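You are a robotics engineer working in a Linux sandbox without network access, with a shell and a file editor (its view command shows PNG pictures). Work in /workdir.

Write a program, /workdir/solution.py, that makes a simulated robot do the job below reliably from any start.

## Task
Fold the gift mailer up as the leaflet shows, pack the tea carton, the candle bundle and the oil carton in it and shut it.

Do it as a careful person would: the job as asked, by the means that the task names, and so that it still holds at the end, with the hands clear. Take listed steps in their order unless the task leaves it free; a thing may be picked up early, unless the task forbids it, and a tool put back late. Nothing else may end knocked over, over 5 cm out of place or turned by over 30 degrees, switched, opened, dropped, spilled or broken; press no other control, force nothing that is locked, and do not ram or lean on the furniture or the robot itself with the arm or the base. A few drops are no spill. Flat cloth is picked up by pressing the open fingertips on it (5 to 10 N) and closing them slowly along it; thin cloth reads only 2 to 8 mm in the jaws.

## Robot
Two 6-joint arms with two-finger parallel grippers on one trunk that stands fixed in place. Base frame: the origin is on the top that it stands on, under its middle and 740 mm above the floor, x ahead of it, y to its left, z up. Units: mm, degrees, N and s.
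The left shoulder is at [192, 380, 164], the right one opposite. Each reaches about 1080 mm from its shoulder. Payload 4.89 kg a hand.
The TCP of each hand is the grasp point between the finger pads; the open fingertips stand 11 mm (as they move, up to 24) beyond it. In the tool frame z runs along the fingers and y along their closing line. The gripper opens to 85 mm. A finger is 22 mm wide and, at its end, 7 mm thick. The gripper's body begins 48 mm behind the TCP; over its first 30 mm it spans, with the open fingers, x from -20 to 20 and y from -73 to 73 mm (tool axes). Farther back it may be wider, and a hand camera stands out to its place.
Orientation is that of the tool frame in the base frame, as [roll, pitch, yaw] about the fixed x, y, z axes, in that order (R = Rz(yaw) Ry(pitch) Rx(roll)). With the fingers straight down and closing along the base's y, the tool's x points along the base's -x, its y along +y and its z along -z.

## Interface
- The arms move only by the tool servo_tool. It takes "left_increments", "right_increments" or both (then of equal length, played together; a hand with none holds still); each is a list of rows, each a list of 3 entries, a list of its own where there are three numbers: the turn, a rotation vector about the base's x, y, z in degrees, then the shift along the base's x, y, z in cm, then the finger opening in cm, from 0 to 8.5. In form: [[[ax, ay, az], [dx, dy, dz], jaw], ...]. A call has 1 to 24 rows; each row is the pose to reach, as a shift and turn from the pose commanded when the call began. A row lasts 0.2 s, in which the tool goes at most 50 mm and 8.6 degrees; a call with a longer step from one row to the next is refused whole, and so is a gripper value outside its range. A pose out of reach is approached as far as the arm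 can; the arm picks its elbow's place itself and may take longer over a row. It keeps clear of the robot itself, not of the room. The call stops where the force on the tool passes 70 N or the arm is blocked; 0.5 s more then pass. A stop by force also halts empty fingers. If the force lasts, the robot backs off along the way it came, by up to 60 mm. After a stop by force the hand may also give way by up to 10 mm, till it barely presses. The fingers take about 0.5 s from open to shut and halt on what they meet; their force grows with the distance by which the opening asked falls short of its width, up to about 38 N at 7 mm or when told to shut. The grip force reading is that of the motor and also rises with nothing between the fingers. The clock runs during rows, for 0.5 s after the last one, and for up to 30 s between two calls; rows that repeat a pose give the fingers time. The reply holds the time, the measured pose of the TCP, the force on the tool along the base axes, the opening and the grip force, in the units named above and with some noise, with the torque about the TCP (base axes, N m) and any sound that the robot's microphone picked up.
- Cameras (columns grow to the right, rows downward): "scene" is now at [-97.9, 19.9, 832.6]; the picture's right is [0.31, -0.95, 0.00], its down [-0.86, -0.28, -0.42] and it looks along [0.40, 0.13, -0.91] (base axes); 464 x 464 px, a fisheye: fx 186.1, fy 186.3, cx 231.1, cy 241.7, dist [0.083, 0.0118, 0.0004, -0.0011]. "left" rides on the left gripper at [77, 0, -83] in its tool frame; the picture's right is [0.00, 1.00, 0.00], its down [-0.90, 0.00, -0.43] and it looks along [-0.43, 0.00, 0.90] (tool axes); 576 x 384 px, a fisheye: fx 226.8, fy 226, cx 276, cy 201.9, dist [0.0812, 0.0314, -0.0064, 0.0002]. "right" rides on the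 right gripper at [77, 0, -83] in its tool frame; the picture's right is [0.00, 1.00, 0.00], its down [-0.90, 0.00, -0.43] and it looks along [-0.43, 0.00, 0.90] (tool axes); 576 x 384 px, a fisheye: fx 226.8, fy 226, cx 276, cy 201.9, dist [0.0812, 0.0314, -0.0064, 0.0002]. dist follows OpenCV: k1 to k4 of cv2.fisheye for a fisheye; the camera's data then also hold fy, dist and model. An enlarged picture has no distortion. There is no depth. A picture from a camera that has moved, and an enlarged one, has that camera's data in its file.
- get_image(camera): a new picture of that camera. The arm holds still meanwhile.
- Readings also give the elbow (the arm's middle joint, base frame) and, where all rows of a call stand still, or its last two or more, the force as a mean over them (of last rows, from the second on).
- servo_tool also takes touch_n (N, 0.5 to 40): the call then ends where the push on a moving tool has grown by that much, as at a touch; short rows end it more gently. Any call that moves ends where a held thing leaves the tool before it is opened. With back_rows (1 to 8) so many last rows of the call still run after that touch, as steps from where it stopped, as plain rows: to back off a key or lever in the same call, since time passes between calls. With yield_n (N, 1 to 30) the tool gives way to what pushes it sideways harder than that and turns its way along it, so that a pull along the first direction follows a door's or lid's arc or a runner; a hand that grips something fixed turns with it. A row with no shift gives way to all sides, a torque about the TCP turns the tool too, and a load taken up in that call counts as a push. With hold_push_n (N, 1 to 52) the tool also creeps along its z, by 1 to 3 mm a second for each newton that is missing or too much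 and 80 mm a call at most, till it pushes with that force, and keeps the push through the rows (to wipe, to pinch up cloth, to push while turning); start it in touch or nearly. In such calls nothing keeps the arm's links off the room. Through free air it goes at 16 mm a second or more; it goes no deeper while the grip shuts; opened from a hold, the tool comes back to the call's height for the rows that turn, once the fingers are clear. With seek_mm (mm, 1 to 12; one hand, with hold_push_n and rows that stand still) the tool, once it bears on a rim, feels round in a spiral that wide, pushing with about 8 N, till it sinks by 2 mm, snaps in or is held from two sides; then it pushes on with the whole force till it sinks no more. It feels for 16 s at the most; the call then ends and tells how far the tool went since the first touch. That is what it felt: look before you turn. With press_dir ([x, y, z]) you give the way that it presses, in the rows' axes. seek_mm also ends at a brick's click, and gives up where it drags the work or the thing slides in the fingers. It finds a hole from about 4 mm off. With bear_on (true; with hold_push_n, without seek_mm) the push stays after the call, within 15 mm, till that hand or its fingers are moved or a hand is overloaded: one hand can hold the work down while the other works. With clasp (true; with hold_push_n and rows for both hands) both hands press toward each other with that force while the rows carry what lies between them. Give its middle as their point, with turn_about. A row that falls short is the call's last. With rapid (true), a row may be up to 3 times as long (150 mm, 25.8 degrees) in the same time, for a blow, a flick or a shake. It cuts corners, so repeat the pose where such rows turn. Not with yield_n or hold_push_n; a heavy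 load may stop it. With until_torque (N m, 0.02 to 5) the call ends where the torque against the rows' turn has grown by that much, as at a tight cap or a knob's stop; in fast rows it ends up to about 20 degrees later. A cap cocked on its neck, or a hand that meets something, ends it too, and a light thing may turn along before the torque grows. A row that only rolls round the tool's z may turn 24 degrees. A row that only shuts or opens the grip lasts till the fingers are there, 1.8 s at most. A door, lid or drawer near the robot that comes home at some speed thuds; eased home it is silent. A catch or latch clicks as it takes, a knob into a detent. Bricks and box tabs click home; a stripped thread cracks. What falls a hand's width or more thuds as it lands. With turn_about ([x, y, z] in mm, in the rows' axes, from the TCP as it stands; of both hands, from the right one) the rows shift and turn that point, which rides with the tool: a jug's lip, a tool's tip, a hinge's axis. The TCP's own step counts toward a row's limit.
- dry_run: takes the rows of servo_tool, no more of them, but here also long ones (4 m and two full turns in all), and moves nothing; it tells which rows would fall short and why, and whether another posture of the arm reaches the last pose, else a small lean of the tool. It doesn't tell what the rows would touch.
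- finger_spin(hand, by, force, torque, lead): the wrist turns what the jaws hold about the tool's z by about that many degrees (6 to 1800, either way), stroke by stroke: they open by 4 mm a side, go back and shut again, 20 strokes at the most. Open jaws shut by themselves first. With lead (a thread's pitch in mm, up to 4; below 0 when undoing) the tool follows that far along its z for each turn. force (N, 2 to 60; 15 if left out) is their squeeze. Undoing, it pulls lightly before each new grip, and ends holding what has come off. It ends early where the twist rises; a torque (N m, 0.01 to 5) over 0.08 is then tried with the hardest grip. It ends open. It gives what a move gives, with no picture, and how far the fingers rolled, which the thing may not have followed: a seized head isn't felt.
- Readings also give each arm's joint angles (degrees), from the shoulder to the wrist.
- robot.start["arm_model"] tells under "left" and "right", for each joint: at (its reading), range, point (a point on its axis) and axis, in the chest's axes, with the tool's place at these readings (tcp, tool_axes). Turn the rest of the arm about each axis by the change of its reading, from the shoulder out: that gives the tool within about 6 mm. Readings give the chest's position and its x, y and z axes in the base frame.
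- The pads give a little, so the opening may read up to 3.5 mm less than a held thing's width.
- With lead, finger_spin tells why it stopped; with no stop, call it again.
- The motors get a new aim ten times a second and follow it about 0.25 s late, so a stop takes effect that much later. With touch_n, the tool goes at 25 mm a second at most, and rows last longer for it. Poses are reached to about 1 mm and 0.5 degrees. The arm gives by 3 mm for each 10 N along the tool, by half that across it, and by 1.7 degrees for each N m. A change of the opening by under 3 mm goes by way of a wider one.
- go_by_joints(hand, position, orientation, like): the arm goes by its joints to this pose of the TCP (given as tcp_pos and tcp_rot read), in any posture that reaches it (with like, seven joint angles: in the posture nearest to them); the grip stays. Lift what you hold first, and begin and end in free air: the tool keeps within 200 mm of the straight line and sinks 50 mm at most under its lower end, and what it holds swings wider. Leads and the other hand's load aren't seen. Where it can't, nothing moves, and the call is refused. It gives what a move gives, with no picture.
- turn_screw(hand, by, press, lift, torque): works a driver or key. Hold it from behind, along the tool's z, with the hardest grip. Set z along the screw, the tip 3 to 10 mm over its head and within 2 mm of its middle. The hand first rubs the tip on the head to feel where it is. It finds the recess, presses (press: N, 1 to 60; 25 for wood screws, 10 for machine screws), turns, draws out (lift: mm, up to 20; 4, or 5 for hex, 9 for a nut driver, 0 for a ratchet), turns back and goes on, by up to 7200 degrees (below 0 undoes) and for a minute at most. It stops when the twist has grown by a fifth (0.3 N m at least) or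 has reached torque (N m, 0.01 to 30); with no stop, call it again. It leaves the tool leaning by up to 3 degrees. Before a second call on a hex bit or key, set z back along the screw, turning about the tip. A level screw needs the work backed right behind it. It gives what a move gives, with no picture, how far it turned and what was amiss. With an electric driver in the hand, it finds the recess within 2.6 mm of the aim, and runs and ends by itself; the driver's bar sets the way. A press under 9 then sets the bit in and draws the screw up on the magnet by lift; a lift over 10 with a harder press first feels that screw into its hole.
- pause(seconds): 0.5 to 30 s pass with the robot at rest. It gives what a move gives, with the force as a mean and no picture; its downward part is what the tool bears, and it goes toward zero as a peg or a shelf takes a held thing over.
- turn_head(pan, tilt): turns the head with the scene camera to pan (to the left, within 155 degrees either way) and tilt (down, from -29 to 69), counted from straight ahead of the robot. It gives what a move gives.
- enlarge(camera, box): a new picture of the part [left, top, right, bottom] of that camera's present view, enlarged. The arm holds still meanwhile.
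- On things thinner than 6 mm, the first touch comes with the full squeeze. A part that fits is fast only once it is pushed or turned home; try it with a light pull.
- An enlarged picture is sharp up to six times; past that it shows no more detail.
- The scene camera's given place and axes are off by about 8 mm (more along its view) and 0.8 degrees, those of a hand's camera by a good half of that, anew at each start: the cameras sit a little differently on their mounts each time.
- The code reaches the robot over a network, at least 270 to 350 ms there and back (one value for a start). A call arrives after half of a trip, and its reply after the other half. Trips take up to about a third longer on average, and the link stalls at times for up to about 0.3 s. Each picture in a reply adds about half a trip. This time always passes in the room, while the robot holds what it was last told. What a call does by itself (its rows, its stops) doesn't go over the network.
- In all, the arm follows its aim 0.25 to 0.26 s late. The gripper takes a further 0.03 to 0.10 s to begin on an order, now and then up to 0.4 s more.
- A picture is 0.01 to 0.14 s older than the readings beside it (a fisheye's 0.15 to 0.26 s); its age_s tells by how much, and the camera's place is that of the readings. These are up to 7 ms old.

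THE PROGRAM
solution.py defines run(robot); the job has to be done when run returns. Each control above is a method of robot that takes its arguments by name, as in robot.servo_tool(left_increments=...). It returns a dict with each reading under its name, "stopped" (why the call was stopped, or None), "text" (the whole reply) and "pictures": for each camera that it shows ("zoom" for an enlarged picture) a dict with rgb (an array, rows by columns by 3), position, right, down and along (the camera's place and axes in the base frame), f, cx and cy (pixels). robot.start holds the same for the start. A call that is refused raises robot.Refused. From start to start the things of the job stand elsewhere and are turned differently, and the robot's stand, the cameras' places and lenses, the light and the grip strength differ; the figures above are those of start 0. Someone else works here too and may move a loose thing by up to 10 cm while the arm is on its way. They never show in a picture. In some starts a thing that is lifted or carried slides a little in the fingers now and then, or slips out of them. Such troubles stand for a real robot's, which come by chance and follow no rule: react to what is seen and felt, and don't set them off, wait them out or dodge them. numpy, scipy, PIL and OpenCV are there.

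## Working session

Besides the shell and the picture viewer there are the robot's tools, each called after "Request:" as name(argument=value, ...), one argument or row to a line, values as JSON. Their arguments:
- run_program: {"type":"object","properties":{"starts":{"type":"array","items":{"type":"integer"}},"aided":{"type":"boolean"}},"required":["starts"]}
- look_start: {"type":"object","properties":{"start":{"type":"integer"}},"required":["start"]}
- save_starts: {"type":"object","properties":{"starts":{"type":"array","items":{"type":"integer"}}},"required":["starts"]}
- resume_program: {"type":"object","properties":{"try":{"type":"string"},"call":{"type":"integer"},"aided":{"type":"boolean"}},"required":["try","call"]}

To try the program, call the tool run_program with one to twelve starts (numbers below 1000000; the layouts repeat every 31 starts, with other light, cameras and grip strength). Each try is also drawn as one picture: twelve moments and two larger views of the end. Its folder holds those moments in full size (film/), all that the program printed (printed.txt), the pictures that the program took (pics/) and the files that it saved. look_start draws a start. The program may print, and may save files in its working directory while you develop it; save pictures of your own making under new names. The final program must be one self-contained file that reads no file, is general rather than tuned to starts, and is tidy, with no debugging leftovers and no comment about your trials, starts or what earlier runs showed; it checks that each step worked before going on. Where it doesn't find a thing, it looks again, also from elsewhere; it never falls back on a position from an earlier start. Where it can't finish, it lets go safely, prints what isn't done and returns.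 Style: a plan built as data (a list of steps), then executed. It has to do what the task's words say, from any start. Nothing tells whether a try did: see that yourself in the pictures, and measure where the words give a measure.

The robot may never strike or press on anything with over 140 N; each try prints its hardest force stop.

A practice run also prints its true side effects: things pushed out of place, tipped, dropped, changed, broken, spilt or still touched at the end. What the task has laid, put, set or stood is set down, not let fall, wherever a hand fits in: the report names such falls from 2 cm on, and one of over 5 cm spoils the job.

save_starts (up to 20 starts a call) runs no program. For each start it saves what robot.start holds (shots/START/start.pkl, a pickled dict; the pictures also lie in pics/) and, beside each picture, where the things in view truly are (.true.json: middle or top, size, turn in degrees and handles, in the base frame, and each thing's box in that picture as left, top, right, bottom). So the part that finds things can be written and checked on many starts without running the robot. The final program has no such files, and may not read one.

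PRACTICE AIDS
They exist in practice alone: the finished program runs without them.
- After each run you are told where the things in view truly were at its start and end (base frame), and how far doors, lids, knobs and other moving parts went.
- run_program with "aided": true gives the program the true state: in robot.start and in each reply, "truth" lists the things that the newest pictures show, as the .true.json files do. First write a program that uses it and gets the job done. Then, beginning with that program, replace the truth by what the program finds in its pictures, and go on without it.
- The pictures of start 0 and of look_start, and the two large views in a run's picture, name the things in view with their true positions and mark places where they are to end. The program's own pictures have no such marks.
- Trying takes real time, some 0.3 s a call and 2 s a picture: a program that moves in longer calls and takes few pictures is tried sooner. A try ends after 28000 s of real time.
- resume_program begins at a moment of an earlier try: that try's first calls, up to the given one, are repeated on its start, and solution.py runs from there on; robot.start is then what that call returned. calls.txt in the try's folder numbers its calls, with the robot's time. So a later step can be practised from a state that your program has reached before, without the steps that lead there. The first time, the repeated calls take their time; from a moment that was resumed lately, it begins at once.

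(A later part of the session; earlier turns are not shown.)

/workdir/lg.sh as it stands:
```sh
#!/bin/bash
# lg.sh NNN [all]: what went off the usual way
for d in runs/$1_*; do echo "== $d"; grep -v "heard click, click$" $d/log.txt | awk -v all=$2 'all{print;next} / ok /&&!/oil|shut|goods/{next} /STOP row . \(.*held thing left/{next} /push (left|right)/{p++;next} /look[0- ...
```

Request:
run_program(
  starts=[151,123,127,128,129,131,132,134,135,137,148,139],
  aided=true,
)

```text
start 151: the program ran to its end; ended at 1041 s after 422 calls; force stops 0; side effects: candle bundle was let fall 2 cm into its place; picture: runs/099_start151/film.png
truly, at the start (base frame, mm): gift mailer middle [200.0, 227.0, 2.0], turned 113.0 degrees; tea carton middle [123.0, 613.0, 18.0], turned 87.0 degrees; gift mailer inside top [197.0, 225.0, 3.0], turned 113.0 degrees; candle bundle middle [283.0, 598.0, 18.0], turned 82.0 degrees; oil carton middle [203.0, 605.0, 20.0], turned 87.0 degrees; gift mailer left front ear middle [335.0, 151.0, 2.0], turned to -0.0 degrees (shut 90.0, open 0.0); gift mailer left inner wall middle [281.0, 37.0, 2.0], turned to 0.0 degrees (shut 90.0, open 0.0); gift mailer left wall top middle [267.0, 71.0, 2.0], turned to 0.0 degrees (shut 90.0, open 0.0); gift mailer left outer wall middle [252.0, 105.0, 2.0], turned to 0.0 degrees (shut 90.0, open 0.0); gift mailer front wall middle [288.0, 264.0, 2.0], turned to 0.0 degrees (shut 90.0, open 0.0); gift mailer left back ear middle [162.0, 77.0, 2.0], turned to 0.0 degrees (shut 90.0, open 0.0)
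truly, at the end (base frame, mm): gift mailer middle [271.0, -1.0, 2.0], turned -90.0 degrees; tea carton middle [304.0, 18.0, 13.0], turned -89.0 degrees; gift mailer inside top [275.0, -1.0, 3.0], turned -90.0 degrees; candle bundle middle [245.0, 19.0, 13.0], turned -88.0 degrees; oil carton middle [277.0, -63.0, 15.0], turned 0.0 degrees; order board middle [208.0, 605.0, 4.0], turned 85.0 degrees
truly, parts that move: gift mailer left front ear turns from 90 (shut) to 0 (open) degrees: -0 at the start, -31.7 to 153 on the way, 89.5 at the end; gift mailer left inner wall turns from 90 (shut) to 0 (open) degrees: 0 at the start, 0 to 108.5 on the way, 96.6 at the end; gift mailer left wall top turns from 90 (shut) to 0 (open) degrees: 0 at the start, -0.9 to 99 on the way, 82.8 at the end; gift mailer left outer wall turns from 90 (shut) to 0 (open) degrees: 0 at the start, 0 to 90.4 on the way, 89.6 at the end; gift mailer front wall turns from 90 (shut) to 0 (open) degrees: 0 at the start, 0 to 148 on the way, 87 at the end; gift mailer left back ear turns from 90 (shut) to 0 (open) degrees: 0 at the start, -71.6 to 149 on the way, 89.6 at the end; gift mailer back wall turns from 90 (shut) to 0 (open) degrees: -0 at the start, -0.1 to 159.1 on the way, 91.1 at the end; gift mailer right front ear turns from 90 (shut) to 0 (open) degrees: -0 at the start, -31.7 to 153.3 on the way, 89.6 at the end
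The mailer is folded, packed and shut.

start 123: the program ran to its end; ended at 976 s after 379 calls; force stops 0; side effects: none; picture: runs/099_start123/film.png
truly, at the start (base frame, mm): gift mailer middle [339.0, 263.0, 2.0], turned 37.0 degrees; tea carton middle [229.0, 727.0, 18.0], turned -76.0 degrees; gift mailer inside top [337.0, 266.0, 3.0], turned 37.0 degrees; candle bundle middle [73.0, 694.0, 18.0], turned -81.0 degrees; oil carton middle [151.0, 711.0, 20.0], turned -76.0 degrees; gift mailer left front ear middle [299.0, 114.0, 2.0], turned to -0.0 degrees (shut 90.0, open 0.0); gift mailer front wall middle [397.0, 188.0, 2.0], turned to 0.0 degrees (shut 90.0, open 0.0); gift mailer left outer wall middle [234.0, 183.0, 2.0], turned to 0.0 degrees (shut 90.0, open 0.0); gift mailer left wall top middle [204.0, 160.0, 2.0], turned to 0.0 degrees (shut 90.0, open 0.0); order board middle [146.0, 710.0, 4.0], turned -78.0 degrees; gift mailer left inner wall middle [175.0, 138.0, 2.0], turned to 0.0 degrees (shut 90.0, open 0.0); gift mailer right front ear middle [494.0, 263.0, 2.0], turned to -0.0 degrees (shut 90.0, open 0.0); gift mailer left back ear middle [185.0, 264.0, 2.0], turned to 0.0 degrees (shut 90.0, open 0.0); gift mailer right outer wall middle [444.0, 344.0, 2.0], turned to -0.0 degrees (shut 90.0, open 0.0); gift mailer back wall middle [281.0, 339.0, 2.0], turned to -0.0 degrees (shut 90.0, open 0.0); gift mailer right wall top middle [474.0, 367.0, 2.0], turned to 0.0 degrees (shut 90.0, open 0.0)
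truly, at the end (base frame, mm): gift mailer middle [309.0, -3.0, 2.0], turned -93.0 degrees; tea carton middle [341.0, 22.0, 13.0], turned 89.0 degrees; gift mailer inside top [313.0, -3.0, 3.0], turned -93.0 degrees; candle bundle middle [283.0, 25.0, 13.0], turned 90.0 degrees; oil carton middle [309.0, -62.0, 15.0], turned 177.0 degrees; order board middle [146.0, 710.0, 4.0], turned -78.0 degrees
truly, parts that move: gift mailer left front ear turns from 90 (shut) to 0 (open) degrees: -0 at the start, -27 to 151.4 on the way, 89.6 at the end; gift mailer front wall turns from 90 (shut) to 0 (open) degrees: 0 at the start, 0 to 146.2 on the way, 83.9 at the end; gift mailer left outer wall turns from 90 (shut) to 0 (open) degrees: 0 at the start, 0 to 90.4 on the way, 89.6 at the end; gift mailer left wall top turns from 90 (shut) to 0 (open) degrees: 0 at the start, -0.8 to 97.9 on the way, 82.5 at the end; gift mailer left inner wall turns from 90 (shut) to 0 (open) degrees: 0 at the start, 0 to 109.4 on the way, 96.8 at the end; gift mailer right front ear turns from 90 (shut) to 0 (open) degrees: -0 at the start, -27 to 151.8 on the way, 89.5 at the end; gift mailer left back ear turns from 90 (shut) to 0 (open) degrees: 0 at the start, -75.1 to 149.7 on the way, 89.6 at the end; gift mailer right outer wall turns from 90 (shut) to 0 (open) degrees: -0 at the start, -0 to 90.4 on the way, 89.7 at the end
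The mailer is folded, packed and shut.

start 127: the program ran to its end; ended at 954 s after 380 calls; force stops 1, the hardest at 70 N; side effects: none; picture: runs/099_start127/film.png
truly, at the start (base frame, mm): gift mailer middle [272.0, 383.0, 2.0], turned 94.0 degrees; tea carton middle [108.0, 722.0, 18.0], turned 100.0 degrees; gift mailer inside top [268.0, 383.0, 3.0], turned 94.0 degrees; candle bundle middle [267.0, 743.0, 18.0], turned 95.0 degrees; oil carton middle [188.0, 733.0, 20.0], turned 100.0 degrees; gift mailer left inner wall middle [287.0, 177.0, 2.0], turned to 0.0 degrees (shut 90.0, open 0.0); gift mailer left front ear middle [375.0, 268.0, 2.0], turned to -0.0 degrees (shut 90.0, open 0.0); order board middle [192.0, 733.0, 4.0], turned 98.0 degrees; gift mailer left wall top middle [284.0, 214.0, 2.0], turned to 0.0 degrees (shut 90.0, open 0.0); gift mailer left outer wall middle [281.0, 251.0, 2.0], turned to 0.0 degrees (shut 90.0, open 0.0); gift mailer right inner wall middle [258.0, 590.0, 2.0], turned to 0.0 degrees (shut 90.0, open 0.0); gift mailer left back ear middle [187.0, 255.0, 2.0], turned to 0.0 degrees (shut 90.0, open 0.0); gift mailer front wall middle [367.0, 390.0, 2.0], turned to 0.0 degrees (shut 90.0, open 0.0); gift mailer right wall top middle [261.0, 553.0, 2.0], turned to 0.0 degrees (shut 90.0, open 0.0)
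truly, at the end (base frame, mm): gift mailer middle [326.0, -2.0, 2.0], turned -92.0 degrees; tea carton middle [360.0, 13.0, 13.0], turned -92.0 degrees; gift mailer inside top [330.0, -2.0, 3.0], turned -92.0 degrees; candle bundle middle [303.0, 20.0, 13.0], turned -93.0 degrees; oil carton middle [328.0, -61.0, 15.0], turned -2.0 degrees; order board middle [192.0, 733.0, 4.0], turned 98.0 degrees
truly, parts that move: gift mailer left inner wall turns from 90 (shut) to 0 (open) degrees: 0 at the start, 0 to 108.9 on the way, 95.8 at the end; gift mailer left front ear turns from 90 (shut) to 0 (open) degrees: -0 at the start, -27.9 to 153.3 on the way, 89.5 at the end; gift mailer left wall top turns from 90 (shut) to 0 (open) degrees: 0 at the start, -0.9 to 98 on the way, 83.5 at the end; gift mailer left outer wall turns from 90 (shut) to 0 (open) degrees: 0 at the start, 0 to 90.4 on the way, 89.6 at the end; gift mailer right inner wall turns from 90 (shut) to 0 (open) degrees: 0 at the start, -0.1 to 108.6 on the way, 97.1 at the end; gift mailer left back ear turns from 90 (shut) to 0 (open) degrees: 0 at the start, -75.8 to 147.3 on the way, 89.6 at the end; gift mailer front wall turns from 90 (shut) to 0 (open) degrees: 0 at the start, 0 to 146.9 on the way, 84.1 at the end; gift mailer right wall top turns from 90 (shut) to 0 (open) degrees: 0 at the start, -0.2 to 98.3 on the way, 82.2 at the end
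The mailer is folded, packed and shut.

start 128: the program ran to its end; ended at 961 s after 378 calls; force stops 0; side effects: none; picture: runs/099_start128/film.png
truly, at the start (base frame, mm): gift mailer middle [305.0, 256.0, 2.0], turned 99.0 degrees; tea carton middle [322.0, 678.0, 18.0], turned -87.0 degrees; gift mailer inside top [301.0, 255.0, 3.0], turned 99.0 degrees; candle bundle middle [162.0, 676.0, 18.0], turned -92.0 degrees; oil carton middle [242.0, 677.0, 20.0], turned -87.0 degrees; gift mailer right inner wall middle [273.0, 460.0, 2.0], turned to 0.0 degrees (shut 90.0, open 0.0); gift mailer right wall top middle [278.0, 423.0, 2.0], turned to 0.0 degrees (shut 90.0, open 0.0); gift mailer right front ear middle [379.0, 391.0, 2.0], turned to -0.0 degrees (shut 90.0, open 0.0); gift mailer right outer wall middle [284.0, 387.0, 2.0], turned to 0.0 degrees (shut 90.0, open 0.0); order board middle [237.0, 677.0, 4.0], turned -89.0 degrees; gift mailer right back ear middle [193.0, 362.0, 2.0], turned to 0.0 degrees (shut 90.0, open 0.0); gift mailer front wall middle [399.0, 270.0, 2.0], turned to 0.0 degrees (shut 90.0, open 0.0); gift mailer right lid wing middle [100.0, 337.0, 2.0], turned to 0.0 degrees (shut 90.0, open 0.0); gift mailer back wall middle [210.0, 241.0, 2.0], turned to -0.0 degrees (shut 90.0, open 0.0)
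truly, at the end (base frame, mm): gift mailer middle [317.0, -2.0, 2.0], turned -93.0 degrees; tea carton middle [352.0, 14.0, 13.0], turned 87.0 degrees; gift mailer inside top [321.0, -2.0, 3.0], turned -93.0 degrees; candle bundle middle [291.0, 21.0, 13.0], turned 88.0 degrees; oil carton middle [316.0, -62.0, 15.0], turned 177.0 degrees; order board middle [237.0, 677.0, 4.0], turned -89.0 degrees
truly, parts that move: gift mailer right inner wall turns from 90 (shut) to 0 (open) degrees: 0 at the start, 0 to 109.2 on the way, 97.8 at the end; gift mailer right wall top turns from 90 (shut) to 0 (open) degrees: 0 at the start, -0.9 to 98.5 on the way, 81.6 at the end; gift mailer right front ear turns from 90 (shut) to 0 (open) degrees: -0 at the start, -27.9 to 150.3 on the way, 89.5 at the end; gift mailer right outer wall turns from 90 (shut) to 0 (open) degrees: 0 at the start, 0 to 90.4 on the way, 89.7 at the end; gift mailer right back ear turns from 90 (shut) to 0 (open) degrees: 0 at the start, -75.2 to 157.7 on the way, 89.6 at the end; gift mailer front wall turns from 90 (shut) to 0 (open) degrees: 0 at the start, 0 to 146.9 on the way, 83.9 at the end; gift mailer right lid wing turns from 90 (shut) to 0 (open) degrees: 0 at the start, -8.8 to 150.9 on the way, 89.2 at the end; gift mailer back wall turns from 90 (shut) to 0 (open) degrees: -0 at the start, -0.1 to 160.2 on the way, 91.1 at the end
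The mailer is folded, packed and shut.

start 129: the program ran to its end; ended at 962 s after 384 calls; force stops 0; side effects: none; picture: runs/099_start129/film.png
truly, at the start (base frame, mm): gift mailer middle [247.0, 394.0, 2.0], turned 96.0 degrees; tea carton middle [161.0, 732.0, 18.0], turned 86.0 degrees; gift mailer inside top [243.0, 394.0, 3.0], turned 96.0 degrees; candle bundle middle [320.0, 716.0, 18.0], turned 81.0 degrees; oil carton middle [240.0, 724.0, 20.0], turned 86.0 degrees; gift mailer left inner wall middle [269.0, 189.0, 2.0], turned to 0.0 degrees (shut 90.0, open 0.0); gift mailer left front ear middle [354.0, 282.0, 2.0], turned to -0.0 degrees (shut 90.0, open 0.0); gift mailer left wall top middle [265.0, 225.0, 2.0], turned to 0.0 degrees (shut 90.0, open 0.0); gift mailer left outer wall middle [261.0, 263.0, 2.0], turned to 0.0 degrees (shut 90.0, open 0.0); order board middle [245.0, 723.0, 4.0], turned 84.0 degrees; gift mailer front wall middle [342.0, 404.0, 2.0], turned to 0.0 degrees (shut 90.0, open 0.0); gift mailer left back ear middle [166.0, 263.0, 2.0], turned to 0.0 degrees (shut 90.0, open 0.0)
truly, at the end (base frame, mm): gift mailer middle [315.0, -2.0, 2.0], turned -95.0 degrees; tea carton middle [350.0, 19.0, 13.0], turned -95.0 degrees; gift mailer inside top [319.0, -2.0, 3.0], turned -95.0 degrees; candle bundle middle [293.0, 27.0, 13.0], turned -93.0 degrees; oil carton middle [311.0, -62.0, 15.0], turned -5.0 degrees; order board middle [245.0, 723.0, 4.0], turned 84.0 degrees
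truly, parts that move: gift mailer left inner wall turns from 90 (shut) to 0 (open) degrees: 0 at the start, 0 to 109.7 on the way, 99.1 at the end; gift mailer left front ear turns from 90 (shut) to 0 (open) degrees: -0 at the start, -25.6 to 151.6 on the way, 89.5 at the end; gift mailer left wall top turns from 90 (shut) to 0 (open) degrees: 0 at the start, -0.9 to 98.1 on the way, 80.2 at the end; gift mailer left outer wall turns from 90 (shut) to 0 (open) degrees: 0 at the start, 0 to 90.4 on the way, 89.7 at the end; gift mailer front wall turns from 90 (shut) to 0 (open) degrees: 0 at the start, 0 to 145.7 on the way, 83.8 at the end; gift mailer left back ear turns from 90 (shut) to 0 (open) degrees: 0 at the start, -75.9 to 149.8 on the way, 89.6 at the end; gift mailer right inner wall turns from 90 (shut) to 0 (open) degrees: 0 at the start, 0 to 108.8 on the way, 98.3 at the end; gift mailer right wall top turns from 90 (shut) to 0 (open) degrees: 0 at the start, -0.9 to 98.5 on the way, 81 at the end
The mailer is folded, packed and shut.

start 131: the program ran to its end; ended at 935 s after 378 calls; force stops 0; side effects: none; picture: runs/099_start131/film.png
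truly, at the start (base frame, mm): gift mailer middle [329.0, 342.0, 2.0], turned 80.0 degrees; tea carton middle [337.0, 766.0, 18.0], turned -86.0 degrees; gift mailer inside top [325.0, 342.0, 3.0], turned 80.0 degrees; candle bundle middle [177.0, 760.0, 18.0], turned -91.0 degrees; oil carton middle [257.0, 763.0, 20.0], turned -86.0 degrees; order board middle [252.0, 763.0, 4.0], turned -88.0 degrees; gift mailer left inner wall middle [292.0, 138.0, 2.0], turned to 0.0 degrees (shut 90.0, open 0.0); gift mailer left wall top middle [299.0, 174.0, 2.0], turned to 0.0 degrees (shut 90.0, open 0.0); gift mailer left front ear middle [400.0, 204.0, 2.0], turned to -0.0 degrees (shut 90.0, open 0.0); gift mailer left outer wall middle [305.0, 211.0, 2.0], turned to 0.0 degrees (shut 90.0, open 0.0); gift mailer left back ear middle [214.0, 238.0, 2.0], turned to 0.0 degrees (shut 90.0, open 0.0)
truly, at the end (base frame, mm): gift mailer middle [324.0, -4.0, 2.0], turned -92.0 degrees; tea carton middle [357.0, 17.0, 13.0], turned 88.0 degrees; gift mailer inside top [328.0, -4.0, 3.0], turned -92.0 degrees; candle bundle middle [300.0, 22.0, 13.0], turned 89.0 degrees; oil carton middle [324.0, -65.0, 15.0], turned 178.0 degrees; order board middle [252.0, 763.0, 4.0], turned -88.0 degrees
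truly, parts that move: gift mailer left inner wall turns from 90 (shut) to 0 (open) degrees: 0 at the start, 0 to 108.7 on the way, 98.4 at the end; gift mailer left wall top turns from 90 (shut) to 0 (open) degrees: 0 at the start, -0.8 to 98.4 on the way, 80.9 at the end; gift mailer left front ear turns from 90 (shut) to 0 (open) degrees: -0 at the start, -27.9 to 151.4 on the way, 89.5 at the end; gift mailer left outer wall turns from 90 (shut) to 0 (open) degrees: 0 at the start, 0 to 90.4 on the way, 89.7 at the end; gift mailer left back ear turns from 90 (shut) to 0 (open) degrees: 0 at the start, -75.3 to 149.3 on the way, 89.6 at the end; gift mailer right inner wall turns from 90 (shut) to 0 (open) degrees: 0 at the start, 0 to 109.1 on the way, 98.3 at the end; gift mailer right wall top turns from 90 (shut) to 0 (open) degrees: 0 at the start, -0.9 to 98.2 on the way, 81 at the end; gift mailer front wall turns from 90 (shut) to 0 (open) degrees: 0 at the start, 0 to 146.9 on the way, 83.9 at the end
The mailer is folded, packed and shut.

start 132: the program ran to its end; ended at 990 s after 395 calls; force stops 1, the hardest at 70 N; side effects: none; picture: runs/099_start132/film.png
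truly, at the start (base frame, mm): gift mailer middle [266.0, 335.0, 2.0], turned 73.0 degrees; tea carton middle [38.0, 762.0, 18.0], turned 73.0 degrees; gift mailer inside top [262.0, 336.0, 3.0], turned 73.0 degrees; candle bundle middle [189.0, 709.0, 18.0], turned 68.0 degrees; oil carton middle [114.0, 735.0, 20.0], turned 73.0 degrees; order board middle [118.0, 734.0, 4.0], turned 71.0 degrees; gift mailer left front ear middle [319.0, 190.0, 2.0], turned to -0.0 degrees (shut 90.0, open 0.0); gift mailer front wall middle [356.0, 307.0, 2.0], turned to 0.0 degrees (shut 90.0, open 0.0); gift mailer left inner wall middle [204.0, 138.0, 2.0], turned to 0.0 degrees (shut 90.0, open 0.0); gift mailer left wall top middle [215.0, 173.0, 2.0], turned to 0.0 degrees (shut 90.0, open 0.0); gift mailer left outer wall middle [226.0, 209.0, 2.0], turned to 0.0 degrees (shut 90.0, open 0.0); gift mailer right lid wing middle [118.0, 499.0, 2.0], turned to 0.0 degrees (shut 90.0, open 0.0); gift mailer right back ear middle [212.0, 480.0, 2.0], turned to 0.0 degrees (shut 90.0, open 0.0); gift mailer right inner wall middle [327.0, 532.0, 2.0], turned to 0.0 degrees (shut 90.0, open 0.0); gift mailer right front ear middle [392.0, 424.0, 2.0], turned to -0.0 degrees (shut 90.0, open 0.0)
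truly, at the end (base frame, mm): gift mailer middle [323.0, 2.0, 2.0], turned -92.0 degrees; tea carton middle [356.0, 24.0, 13.0], turned -91.0 degrees; gift mailer inside top [327.0, 2.0, 3.0], turned -92.0 degrees; candle bundle middle [296.0, 27.0, 13.0], turned -91.0 degrees; oil carton middle [321.0, -58.0, 15.0], turned -3.0 degrees; order board middle [118.0, 734.0, 4.0], turned 71.0 degrees
truly, parts that move: gift mailer left front ear turns from 90 (shut) to 0 (open) degrees: -0 at the start, -27.9 to 152.4 on the way, 89.5 at the end; gift mailer front wall turns from 90 (shut) to 0 (open) degrees: 0 at the start, 0 to 147.1 on the way, 84.1 at the end; gift mailer left inner wall turns from 90 (shut) to 0 (open) degrees: 0 at the start, 0 to 109.2 on the way, 96.6 at the end; gift mailer left wall top turns from 90 (shut) to 0 (open) degrees: 0 at the start, -0.9 to 98.1 on the way, 82.8 at the end; gift mailer left outer wall turns from 90 (shut) to 0 (open) degrees: 0 at the start, 0 to 90.4 on the way, 89.6 at the end; gift mailer right lid wing turns from 90 (shut) to 0 (open) degrees: 0 at the start, 0 to 151.7 on the way, 89.1 at the end; gift mailer right back ear turns from 90 (shut) to 0 (open) degrees: 0 at the start, -74.5 to 147.8 on the way, 89.6 at the end; gift mailer right inner wall turns from 90 (shut) to 0 (open) degrees: 0 at the start, -0.1 to 109.8 on the way, 93.7 at the end
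It did not work to roll the left wall in and lock its tabs.
The mailer is folded, packed and shut.

start 134: the program ran to its end; ended at 916 s after 363 calls; force stops 0; side effects: none; picture: runs/099_start134/film.png
truly, at the start (base frame, mm): gift mailer middle [245.0, 303.0, 2.0], turned 57.0 degrees; tea carton middle [358.0, 672.0, 18.0], turned -99.0 degrees; gift mailer inside top [242.0, 306.0, 3.0], turned 57.0 degrees; candle bundle middle [201.0, 703.0, 18.0], turned -104.0 degrees; oil carton middle [279.0, 687.0, 20.0], turned -99.0 degrees; order board middle [275.0, 688.0, 4.0], turned -101.0 degrees; gift mailer left front ear middle [257.0, 149.0, 2.0], turned to -0.0 degrees (shut 90.0, open 0.0); gift mailer front wall middle [325.0, 251.0, 2.0], turned to 0.0 degrees (shut 90.0, open 0.0); gift mailer left outer wall middle [173.0, 193.0, 2.0], turned to 0.0 degrees (shut 90.0, open 0.0); gift mailer left wall top middle [152.0, 161.0, 2.0], turned to 0.0 degrees (shut 90.0, open 0.0); gift mailer left inner wall middle [132.0, 130.0, 2.0], turned to 0.0 degrees (shut 90.0, open 0.0); gift mailer right inner wall middle [358.0, 476.0, 2.0], turned to 0.0 degrees (shut 90.0, open 0.0); gift mailer right front ear middle [391.0, 354.0, 2.0], turned to -0.0 degrees (shut 90.0, open 0.0)
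truly, at the end (base frame, mm): gift mailer middle [325.0, -1.0, 2.0], turned -92.0 degrees; tea carton middle [359.0, 20.0, 13.0], turned 88.0 degrees; gift mailer inside top [329.0, -1.0, 3.0], turned -92.0 degrees; candle bundle middle [301.0, 23.0, 13.0], turned 88.0 degrees; oil carton middle [323.0, -62.0, 15.0], turned 177.0 degrees; order board middle [275.0, 688.0, 4.0], turned -101.0 degrees
truly, parts that move: gift mailer left front ear turns from 90 (shut) to 0 (open) degrees: -0 at the start, -28.1 to 152 on the way, 89.5 at the end; gift mailer front wall turns from 90 (shut) to 0 (open) degrees: 0 at the start, 0 to 147.2 on the way, 84.1 at the end; gift mailer left outer wall turns from 90 (shut) to 0 (open) degrees: 0 at the start, 0 to 90.4 on the way, 89.6 at the end; gift mailer left wall top turns from 90 (shut) to 0 (open) degrees: 0 at the start, -0.9 to 98 on the way, 85.8 at the end; gift mailer left inner wall turns from 90 (shut) to 0 (open) degrees: 0 at the start, 0 to 108.7 on the way, 93.6 at the end; gift mailer right inner wall turns from 90 (shut) to 0 (open) degrees: 0 at the start, 0 to 107.5 on the way, 93.2 at the end; gift mailer right front ear turns from 90 (shut) to 0 (open) degrees: -0 at the start, -28.1 to 153.3 on the way, 89.5 at the end; gift mailer left back ear turns from 90 (shut) to 0 (open) degrees: 0 at the start, -74.3 to 149.3 on the way, 89.6 at the end
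The mailer is folded, packed and shut.

start 135: the program ran to its end; ended at 933 s after 368 calls; force stops 0; side effects: none; picture: runs/099_start135/film.png
truly, at the start (base frame, mm): gift mailer middle [256.0, 377.0, 2.0], turned 68.0 degrees; tea carton middle [228.0, 760.0, 18.0], turned -87.0 degrees; gift mailer inside top [252.0, 378.0, 3.0], turned 68.0 degrees; candle bundle middle [68.0, 758.0, 18.0], turned -92.0 degrees; oil carton middle [148.0, 759.0, 20.0], turned -87.0 degrees; order board middle [143.0, 759.0, 4.0], turned -89.0 degrees; gift mailer right lid wing middle [120.0, 551.0, 2.0], turned to 0.0 degrees (shut 90.0, open 0.0); gift mailer right back ear middle [213.0, 525.0, 2.0], turned to 0.0 degrees (shut 90.0, open 0.0); gift mailer right inner wall middle [331.0, 569.0, 2.0], turned to 0.0 degrees (shut 90.0, open 0.0); gift mailer right wall top middle [318.0, 535.0, 2.0], turned to 0.0 degrees (shut 90.0, open 0.0); gift mailer left front ear middle [298.0, 228.0, 2.0], turned to -0.0 degrees (shut 90.0, open 0.0); gift mailer right outer wall middle [304.0, 500.0, 2.0], turned to 0.0 degrees (shut 90.0, open 0.0); gift mailer tuck flap middle [-5.0, 479.0, 2.0], turned to -0.0 degrees (shut 90.0, open 0.0); gift mailer lid middle [79.0, 446.0, 2.0], turned to -0.0 degrees (shut 90.0, open 0.0); gift mailer left inner wall middle [180.0, 185.0, 2.0], turned to 0.0 degrees (shut 90.0, open 0.0); gift mailer left wall top middle [193.0, 219.0, 2.0], turned to 0.0 degrees (shut 90.0, open 0.0)
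truly, at the end (base frame, mm): gift mailer middle [324.0, 2.0, 2.0], turned -92.0 degrees; tea carton middle [356.0, 23.0, 13.0], turned 89.0 degrees; gift mailer inside top [328.0, 1.0, 3.0], turned -92.0 degrees; candle bundle middle [296.0, 26.0, 13.0], turned 88.0 degrees; oil carton middle [320.0, -60.0, 15.0], turned 177.0 degrees; order board middle [143.0, 759.0, 4.0], turned -89.0 degrees
truly, parts that move: gift mailer right lid wing turns from 90 (shut) to 0 (open) degrees: 0 at the start, -0.2 to 154.2 on the way, 90.4 at the end; gift mailer right back ear turns from 90 (shut) to 0 (open) degrees: 0 at the start, -74.5 to 147.6 on the way, 89.5 at the end; gift mailer right inner wall turns from 90 (shut) to 0 (open) degrees: 0 at the start, 0 to 109.3 on the way, 94.6 at the end; gift mailer right wall top turns from 90 (shut) to 0 (open) degrees: 0 at the start, -0.8 to 97.8 on the way, 84.8 at the end; gift mailer left front ear turns from 90 (shut) to 0 (open) degrees: -0 at the start, -25.1 to 150.9 on the way, 89.5 at the end; gift mailer right outer wall turns from 90 (shut) to 0 (open) degrees: 0 at the start, -0.1 to 90.4 on the way, 89.6 at the end; gift mailer tuck flap turns from 90 (shut) to 0 (open) degrees: -0 at the start, -0 to 124.6 on the way, 88.5 at the end; gift mailer lid turns from 90 (shut) to 0 (open) degrees: -0 at the start, -62.7 to 91.1 on the way, 91 at the end
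The mailer is folded, packed and shut.

start 137: the program ran to its end; ended at 964 s after 379 calls; force stops 0; side effects: none; picture: runs/099_start137/film.png
truly, at the start (base frame, mm): gift mailer middle [272.0, 354.0, 2.0], turned 108.0 degrees; tea carton middle [129.0, 712.0, 18.0], turned 84.0 degrees; gift mailer inside top [268.0, 353.0, 3.0], turned 108.0 degrees; candle bundle middle [287.0, 690.0, 18.0], turned 79.0 degrees; oil carton middle [208.0, 701.0, 20.0], turned 84.0 degrees; order board middle [213.0, 700.0, 4.0], turned 82.0 degrees; gift mailer left inner wall middle [335.0, 157.0, 2.0], turned to 0.0 degrees (shut 90.0, open 0.0); gift mailer left wall top middle [324.0, 192.0, 2.0], turned to 0.0 degrees (shut 90.0, open 0.0); gift mailer right inner wall middle [209.0, 551.0, 2.0], turned to 0.0 degrees (shut 90.0, open 0.0); gift mailer left front ear middle [399.0, 266.0, 2.0], turned to -0.0 degrees (shut 90.0, open 0.0); gift mailer left outer wall middle [313.0, 228.0, 2.0], turned to 0.0 degrees (shut 90.0, open 0.0); gift mailer right wall top middle [220.0, 516.0, 2.0], turned to 0.0 degrees (shut 90.0, open 0.0); gift mailer right front ear middle [325.0, 499.0, 2.0], turned to -0.0 degrees (shut 90.0, open 0.0); gift mailer right outer wall middle [232.0, 480.0, 2.0], turned to 0.0 degrees (shut 90.0, open 0.0); gift mailer left back ear middle [220.0, 209.0, 2.0], turned to 0.0 degrees (shut 90.0, open 0.0); gift mailer right back ear middle [145.0, 442.0, 2.0], turned to 0.0 degrees (shut 90.0, open 0.0)
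truly, at the end (base frame, mm): gift mailer middle [325.0, 0.0, 2.0], turned -91.0 degrees; tea carton middle [360.0, 21.0, 13.0], turned -91.0 degrees; gift mailer inside top [329.0, 0.0, 3.0], turned -91.0 degrees; candle bundle middle [299.0, 20.0, 13.0], turned -91.0 degrees; oil carton middle [327.0, -63.0, 15.0], turned -2.0 degrees; order board middle [213.0, 700.0, 4.0], turned 82.0 degrees
truly, parts that move: gift mailer left inner wall turns from 90 (shut) to 0 (open) degrees: 0 at the start, 0 to 108 on the way, 97.2 at the end; gift mailer left wall top turns from 90 (shut) to 0 (open) degrees: 0 at the start, -0.8 to 97.8 on the way, 82.2 at the end; gift mailer right inner wall turns from 90 (shut) to 0 (open) degrees: 0 at the start, 0 to 109.5 on the way, 98.7 at the end; gift mailer left front ear turns from 90 (shut) to 0 (open) degrees: -0 at the start, -32.3 to 152.9 on the way, 89.5 at the end; gift mailer left outer wall turns from 90 (shut) to 0 (open) degrees: 0 at the start, 0 to 90.4 on the way, 89.6 at the end; gift mailer right wall top turns from 90 (shut) to 0 (open) degrees: 0 at the start, -0.9 to 99 on the way, 80.7 at the end; gift mailer right front ear turns from 90 (shut) to 0 (open) degrees: -0 at the start, -32.3 to 152.2 on the way, 89.5 at the end; gift mailer right outer wall turns from 90 (shut) to 0 (open) degrees: 0 at the start, -0.2 to 90.4 on the way, 89.7 at the end
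The mailer is folded, packed and shut.

start 148: the program ran to its end; ended at 1108 s after 454 calls; force stops 0; side effects: none; picture: runs/099_start148/film.png
truly, at the start (base frame, mm): gift mailer middle [54.0, -183.0, 2.0], turned -101.0 degrees; tea carton middle [232.0, -547.0, 18.0], turned 86.0 degrees; gift mailer inside top [58.0, -184.0, 3.0], turned -101.0 degrees; candle bundle middle [391.0, -565.0, 18.0], turned 81.0 degrees; oil carton middle [311.0, -556.0, 20.0], turned 86.0 degrees; mailer leaflet middle [549.0, -204.0, 133.0], turned -82.0 degrees; order board middle [316.0, -557.0, 4.0], turned 84.0 degrees; gift mailer left lid wing middle [262.0, -109.0, 2.0], turned to 0.0 degrees (shut 90.0, open 0.0); gift mailer tuck flap middle [329.0, -237.0, 2.0], turned to -0.0 degrees (shut 90.0, open 0.0); gift mailer right lid wing middle [219.0, -330.0, 2.0], turned to 0.0 degrees (shut 90.0, open 0.0); gift mailer lid middle [240.0, -219.0, 2.0], turned to -0.0 degrees (shut 90.0, open 0.0); gift mailer left back ear middle [170.0, -81.0, 2.0], turned to 0.0 degrees (shut 90.0, open 0.0); gift mailer right back ear middle [123.0, -321.0, 2.0], turned to 0.0 degrees (shut 90.0, open 0.0); gift mailer back wall middle [148.0, -201.0, 2.0], turned to -0.0 degrees (shut 90.0, open 0.0); gift mailer right inner wall middle [14.0, -386.0, 2.0], turned to 0.0 degrees (shut 90.0, open 0.0)
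truly, at the end (base frame, mm): gift mailer middle [281.0, -4.0, 2.0], turned -90.0 degrees; gift mailer inside top [285.0, -4.0, 3.0], turned -90.0 degrees; order board middle [316.0, -557.0, 4.0], turned 84.0 degrees
truly, parts that move: gift mailer left lid wing turns from 90 (shut) to 0 (open) degrees: 0 at the start, 0 to 153.3 on the way, 89.8 at the end; gift mailer tuck flap turns from 90 (shut) to 0 (open) degrees: -0 at the start, -0 to 123.9 on the way, 88.5 at the end; gift mailer right lid wing turns from 90 (shut) to 0 (open) degrees: 0 at the start, -7.1 to 152.9 on the way, 89.5 at the end; gift mailer lid turns from 90 (shut) to 0 (open) degrees: -0 at the start, -62.7 to 91.1 on the way, 91 at the end; gift mailer left back ear turns from 90 (shut) to 0 (open) degrees: 0 at the start, -76.4 to 145.1 on the way, 89.6 at the end; gift mailer right back ear turns from 90 (shut) to 0 (open) degrees: 0 at the start, -76.4 to 155.8 on the way, 89.6 at the end; gift mailer back wall turns from 90 (shut) to 0 (open) degrees: -0 at the start, -0 to 160.6 on the way, 91.1 at the end; gift mailer right inner wall turns from 90 (shut) to 0 (open) degrees: 0 at the start, 0 to 100.7 on the way, 94.1 at the end
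Trouble while trying to pack the oil carton: the right hand lost its hold.
The mailer is folded, packed and shut.

start 139: the program ran to its end; ended at 1060 s after 416 calls; force stops 0; side effects: none; picture: runs/099_start139/film.png
truly, at the start (base frame, mm): gift mailer middle [310.0, 286.0, 2.0], turned 100.0 degrees; tea carton middle [-16.0, 655.0, 18.0], turned 86.0 degrees; gift mailer inside top [306.0, 285.0, 3.0], turned 100.0 degrees; candle bundle middle [143.0, 639.0, 18.0], turned 81.0 degrees; oil carton middle [64.0, 647.0, 20.0], turned 86.0 degrees; gift mailer left inner wall middle [347.0, 83.0, 2.0], turned to 0.0 degrees (shut 90.0, open 0.0); gift mailer left front ear middle [425.0, 182.0, 2.0], turned to -0.0 degrees (shut 90.0, open 0.0); gift mailer left wall top middle [341.0, 119.0, 2.0], turned to 0.0 degrees (shut 90.0, open 0.0); gift mailer left outer wall middle [334.0, 156.0, 2.0], turned to 0.0 degrees (shut 90.0, open 0.0); gift mailer right front ear middle [380.0, 424.0, 2.0], turned to -0.0 degrees (shut 90.0, open 0.0); gift mailer right inner wall middle [273.0, 489.0, 2.0], turned to 0.0 degrees (shut 90.0, open 0.0); gift mailer right wall top middle [279.0, 453.0, 2.0], turned to 0.0 degrees (shut 90.0, open 0.0); gift mailer left back ear middle [239.0, 149.0, 2.0], turned to 0.0 degrees (shut 90.0, open 0.0); gift mailer right outer wall middle [286.0, 416.0, 2.0], turned to 0.0 degrees (shut 90.0, open 0.0); gift mailer front wall middle [404.0, 303.0, 2.0], turned to 0.0 degrees (shut 90.0, open 0.0); gift mailer back wall middle [216.0, 269.0, 2.0], turned to -0.0 degrees (shut 90.0, open 0.0)
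truly, at the end (base frame, mm): gift mailer middle [319.0, -5.0, 2.0], turned -93.0 degrees; tea carton middle [353.0, 10.0, 13.0], turned -93.0 degrees; gift mailer inside top [323.0, -5.0, 3.0], turned -93.0 degrees; candle bundle middle [295.0, 15.0, 13.0], turned -92.0 degrees; oil carton middle [318.0, -66.0, 15.0], turned -3.0 degrees
truly, parts that move: gift mailer left inner wall turns from 90 (shut) to 0 (open) degrees: 0 at the start, 0 to 109 on the way, 98.8 at the end; gift mailer left front ear turns from 90 (shut) to 0 (open) degrees: -0 at the start, -26.7 to 153.3 on the way, 89.6 at the end; gift mailer left wall top turns from 90 (shut) to 0 (open) degrees: 0 at the start, -0.7 to 98.3 on the way, 80.5 at the end; gift mailer left outer wall turns from 90 (shut) to 0 (open) degrees: 0 at the start, 0 to 90.4 on the way, 89.7 at the end; gift mailer right front ear turns from 90 (shut) to 0 (open) degrees: -0 at the start, -26.7 to 151.1 on the way, 89.9 at the end; gift mailer right inner wall turns from 90 (shut) to 0 (open) degrees: 0 at the start, 0 to 109.7 on the way, 95.4 at the end; gift mailer right wall top turns from 90 (shut) to 0 (open) degrees: 0 at the start, -0.8 to 93.2 on the way, 83.9 at the end; gift mailer left back ear turns from 90 (shut) to 0 (open) degrees: 0 at the start, -75.9 to 148.8 on the way, 89.6 at the end
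The mailer is folded, packed and shut.
```

```bash
cd /workdir; ./lg.sh 099 | grep -v "no can\|no oil\|ok find" | cut -c1-130
```

```text
== runs/099_start123
[322] t=817 ok pack the oil carton tea [-26,31,13] y-179 t0 | can [-27,-27,13] y-178 t0 | oil [60,3,15] y-90 t0
 [359] look1 err [0.0,2.5,-0.1] [] | 313,-1,y-90 
[378] t=970 ok tuck the flap in and shut the lid tea [-27,31,13] y-178 t0 | can [-27,-27,13] y-177 t0 | oil [59,3,15] y-90 t0
The mailer is folded,packed and shut.
1 pushes
== runs/099_start127
 [64] STOP row 6 (left hand): the force on the tool passed i l[204,38,0]F[1,0,1] r[-722,-735,302]F[0,0,1]
[323] t=802 ok pack the oil carton tea [-16,35,13] y0 t0 | can [-21,-22,13] y0 t0 | oil [59,5,15] y90 t0
[379] t=947 ok tuck the flap in and shut the lid tea [-16,33,13] y0 t0 | can [-21,-24,13] y-1 t0 | oil [59,4,15] y90 t0
The mailer is folded,packed and shut.
2 pushes
== runs/099_start128
 [269] off tea 6.1 [3.5,0.1,4.5]
[321] t=808 ok pack the oil carton tea [-16,34,13] y-179 t0 | can [-20,-28,13] y-180 t0 | oil [62,1,15] y-90 t0
[377] t=955 ok tuck the flap in and shut the lid tea [-18,34,13] y-180 t0 | can [-22,-27,13] y-179 t0 | oil [60,2,15] y-90 t0
The mailer is folded,packed and shut.
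2 pushes
== runs/099_start129
[326] t=805 ok pack the oil carton tea [-24,34,13] y0 t0 | can [-27,-23,13] y0 t0 | oil [61,2,15] y90 t0
[383] t=952 ok tuck the flap in and shut the lid tea [-24,33,13] y0 t0 | can [-27,-24,13] y2 t0 | oil [60,1,15] y90 t0
The mailer is folded,packed and shut.
2 pushes
== runs/099_start131
[321] t=785 ok pack the oil carton tea [-21,34,13] y-180 t0 | can [-25,-24,13] y-180 t0 | oil [62,3,15] y-90 t0
[377] t=929 ok tuck the flap in and shut the lid tea [-22,32,13] y-180 t0 | can [-25,-25,13] y-179 t0 | oil [61,2,15] y-90 t0
The mailer is folded,packed and shut.
2 pushes
== runs/099_start132
 [204] STOP row 4 (right hand): the force on the tool passed l[-90,5,27]F[0,0,0] r[31,-1,7]F[0,1,0]
It did not work to roll the left wall in and lock its tabs.
[339] t=840 ok pack the oil carton tea [-24,34,13] y1 t0 | can [-25,-26,13] y1 t0 | oil [60,1,15] y90 t0
[394] t=983 ok tuck the flap in and shut the lid tea [-23,32,13] y1 t0 | can [-24,-28,13] y1 t0 | oil [60,0,15] y89 t0
The mailer is folded,packed and shut.
1 pushes
== runs/099_start134
 [33] find tea [-2.0,4.0,-5.0] 5.3
[307] t=766 ok pack the oil carton tea [-22,34,13] y-180 t0 | can [-23,-24,13] y-179 t0 | oil [62,2,15] y-90 t0
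[362] t=909 ok tuck the flap in and shut the lid tea [-22,33,13] y-180 t0 | can [-23,-25,13] y-180 t0 | oil [61,0,15] y-91 t0
The mailer is folded,packed and shut.
1 pushes
== runs/099_start135
[312] t=781 ok pack the oil carton tea [-23,33,13] y-178 t0 | can [-24,-27,13] y-180 t0 | oil [62,-1,15] y-91 t0
[367] t=926 ok tuck the flap in and shut the lid tea [-22,31,13] y-179 t0 | can [-23,-29,13] y-180 t0 | oil [62,-2,15] y-91 t0
The mailer is folded,packed and shut.
1 pushes
== runs/099_start137
[322] t=810 ok pack the oil carton tea [-22,34,13] y0 t0 | can [-20,-27,13] y1 t0 | oil [63,3,15] y90 t0
[378] t=958 ok tuck the flap in and shut the lid tea [-22,35,13] y0 t0 | can [-20,-26,13] y0 t0 | oil [63,3,15] y89 t0
The mailer is folded,packed and shut.
2 pushes
== runs/099_start139
[360] t=906 ok pack the oil carton tea [-16,34,13] y0 t0 | can [-18,-24,13] y0 t0 | oil [61,2,15] y90 t0
[415] t=1054 ok tuck the flap in and shut the lid tea [-17,33,13] y0 t0 | can [-19,-25,13] y1 t0 | oil [61,2,15] y90 t0
The mailer is folded,packed and shut.
2 pushes
== runs/099_start148
Trouble while trying to pack the oil carton: the right hand lost its hold.
[397] t=954 ok pack the oil carton tea [-25,33,13] y1 t0 | can [-26,-25,13] y1 t0 | oil [61,5,15] y-90 t0
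[453] t=1100 ok tuck the flap in and shut the lid tea [-26,31,13] y1 t0 | can [-26,-27,13] y1 t0 | oil [61,3,15] y-90 t0
The mailer is folded,packed and shut.
5 pushes
== runs/099_start151
[350] t=850 ok pack the oil carton tea [-18,34,13] y0 t0 | can [-20,-26,13] y0 t0 | oil [62,3,15] y90 t0
[421] t=1034 ok tuck the flap in and shut the lid tea [-19,33,13] y1 t0 | can [-20,-26,13] y2 t0 | oil [62,6,15] y90 t0
The mailer is folded,packed and shut.
2 pushes
```

```bash
cd /workdir && ls src && cat mk.sh && grep -n "candle" runs/099_start151/log.txt | head -40
```

```text
a_base.py
b_see.py
c_arms.py
d_job.py
e_slide.py
f_fold.py
g_pack.py
h_lid.py
i_plan.py
#!/bin/bash
# mk.sh            -> final program; mk.sh 'python' -> with development add-on and these settings
cd /workdir; cat src/*.py | python3 -c "
import sys,re; print(re.sub(r'\n+# -------','\n\n\n# -------',sys.stdin.read()),end='')" > solution.py
if [ $# -gt 0 ]; then cat dev/dbg.py >> solution.py; echo "$1" >> solution.py; fi
python3 -m py_compile solution.py
35:[320] t=791 ok pack the candle bundle tea [-14, 34, 13] y0 t0 | can [-21, -27, 13] y0 t0
```

```bash
cd /workdir && grep -n "def put_in" -A75 src/*.py | head -150
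```

```text
src/g_pack.py:142:def put_in(job, item):
src/g_pack.py-143-    hand, grasp = pick(job, item)
src/g_pack.py-144-    if grasp[2, 2] > -0.999:
src/g_pack.py-145-        put_aside(job, hand, item, grasp)
src/g_pack.py-146-        hand, grasp = pick(job, item)
src/g_pack.py-147-    width, offset = item.size[1], 0
src/g_pack.py-148-
src/g_pack.py-149-    def key(box, half_turn, back, step):
src/g_pack.py-150-        tilt, low_side = turn(toward(item.to + 90) * item.tilt), toward(item.to) * width / 2
src/g_pack.py-151-        R = tilt @ turn(Z * (item.place.yaw + half_turn)) @ grasp
src/g_pack.py-152-        tip = item.place.c + Z * CARD + low_side + tilt @ (Z * item.grip - low_side)
src/g_pack.py-153-        return clenched(box.key(tip - R @ (offset, 0, back), R, width, step), width)
src/g_pack.py-154-
src/g_pack.py-155-    half_turn = max(0, 180, key=lambda angle: hand.ease(key(job.box, angle, 0, 0)))
src/g_pack.py-156-    try:
src/g_pack.py-157-        hand.shift(Z * 25, 3, holding=True)
src/g_pack.py-158-        beside = Key(job.box(-190 * hand.side, -20, 120), key(job.box, half_turn, 0, 0).R, width - 10, 40)
src/g_pack.py-159-        hand.go(*hand.route(beside._replace(tip=beside.tip - Z * 55), 60, 280), beside, holding=True)
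src/g_pack.py-160-        offset = off_centre(job, hand, item)
src/g_pack.py-161-        if abs(offset) > 18:
src/g_pack.py-162-            raise Trouble(f'the {item.name} is held too far from its middle')
src/g_pack.py-163-        job.look()
src/g_pack.py-164-        if not job.box.near(job.site.main, 110, 30):
src/g_pack.py-165-            raise Trouble('the mailer has moved')
src/g_pack.py-166-        hand.go(key(job.box, half_turn, 110, 40), key(job.box, half_turn, 75, 25), holding=True)
src/g_pack.py-167-        hand.believe()
src/g_pack.py-168-        hand.go(key(job.box, half_turn, 14, 15), touch_n=8, holding=True)
src/g_pack.py-169-        hand.go(key(job.box, half_turn, -4, 3), touch_n=3, holding=True)
src/g_pack.py-170-    finally:
src/g_pack.py-171-        if holds(hand, item) and hand.tip[2] > 30:
src/g_pack.py-172-            put_aside(job, hand, item, grasp)
src/g_pack.py-173-    if not holds(hand, item):
src/g_pack.py-174-        raise Trouble(f'the {item.name} did not go in')
src/g_pack.py-175-    here = Key(hand.tip + Z * 1.5, hand.R, width + 6)
src/g_pack.py-176-    hand.go(*[here] * 4)
src/g_pack.py-177-    hand.go(here._replace(tip=here.tip - here.R[:, 2] * 30, step=10), here._replace(tip=here.tip - here.R[:, 2] * 130))
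src/g_pack.py-178-    if item is TEA:
src/g_pack.py-179-        push_to_back_wall(job, hand, item, aim(half_turn))
src/g_pack.py-180-    step_aside(job, hand.name)
src/g_pack.py-181-
src/g_pack.py-182-
src/g_pack.py-183-def push_to_back_wall(job, hand, item, R):
src/g_pack.py-184-    """Make room for the fingers that bring the next thing."""
src/g_pack.py-185-    def key(v, z, step=30):
src/g_pack.py-186-        return job.box.key((item.place.c[0], v, z), R, 0, step)
src/g_pack.py-187-
src/g_pack.py-188-    hand.go(key(-18, 110), key(-18, 45))
src/g_pack.py-189-    hand.lower(key(-18, 12, 10), key(-12, 10, 6))
src/g_pack.py-190-    hand.go(key(51.5 - item.size[1], 10, 4), touch_n=4)
src/g_pack.py-191-    hand.go(key(-10, 14, 10), key(-10, 130))
src/g_pack.py-192-
src/g_pack.py-193-
src/g_pack.py-194-def put_aside(job, hand, item, grasp):
src/g_pack.py-195-    """Set what the hand holds down beside the mailer, where it can be taken with the hand upright."""
src/g_pack.py-196-    width, spot = item.size[1], vec(300, 255 * hand.side, 0)
src/g_pack.py-197-    place = Frame(*spot[:2], heading(spot - hand.base) + 180 * (grasp[0, 2] > -0.01))
src/g_pack.py-198-    low = norm((hand.tip - job.box.c)[:2]) > 240
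src/g_pack.py-199-    hand.shift(Z * 25 if low else -hand.R[:, 2] * max(0, 130 - hand.tip[2]), 3, holding=True)
src/g_pack.py-200-    hand.go(*hand.route(place.key(Z * 40, grasp, width - 10, 30), 55 if low else 120, 300), holding=True)
src/g_pack.py-201-    hand.go(place.key(Z * 0, grasp, width - 10, 3), touch_n=3, holding=True)
src/g_pack.py-202-    job.last_seen[item.name] = place
src/g_pack.py-203-    hand.go(*[Key(hand.tip, hand.R, width + 20)] * 4)
src/g_pack.py-204-    hand.lift_off()
src/g_pack.py-205-
src/g_pack.py-206-
src/g_pack.py-207-def is_packed(job, item):
src/g_pack.py-208-    """Whether the item lies on the mailer's floor, clear of where the wings and the tuck flap go."""
src/g_pack.py-209-    job.look()
src/g_pack.py-210-    view = job.close_view([job.box(u, v, 20) for u in (-130, 130) for v in (-100, 100)], 4)
src/g_pack.py-211-    seen = find_item(view, item, job.box.c, 130, CARD)
src/g_pack.py-212-    if not seen:
src/g_pack.py-213-        return False
src/g_pack.py-214-    corners = job.box.local(seen[0](item.size * [(a, b, 0) for a in (-0.5, 0.5) for b in (-0.5, 0.5)]))
src/g_pack.py-215-    return seen[1] < 8 and abs(corners[:, :2]).max(0)[0] < 86 and abs(corners[:, 1]).max() < 64
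```

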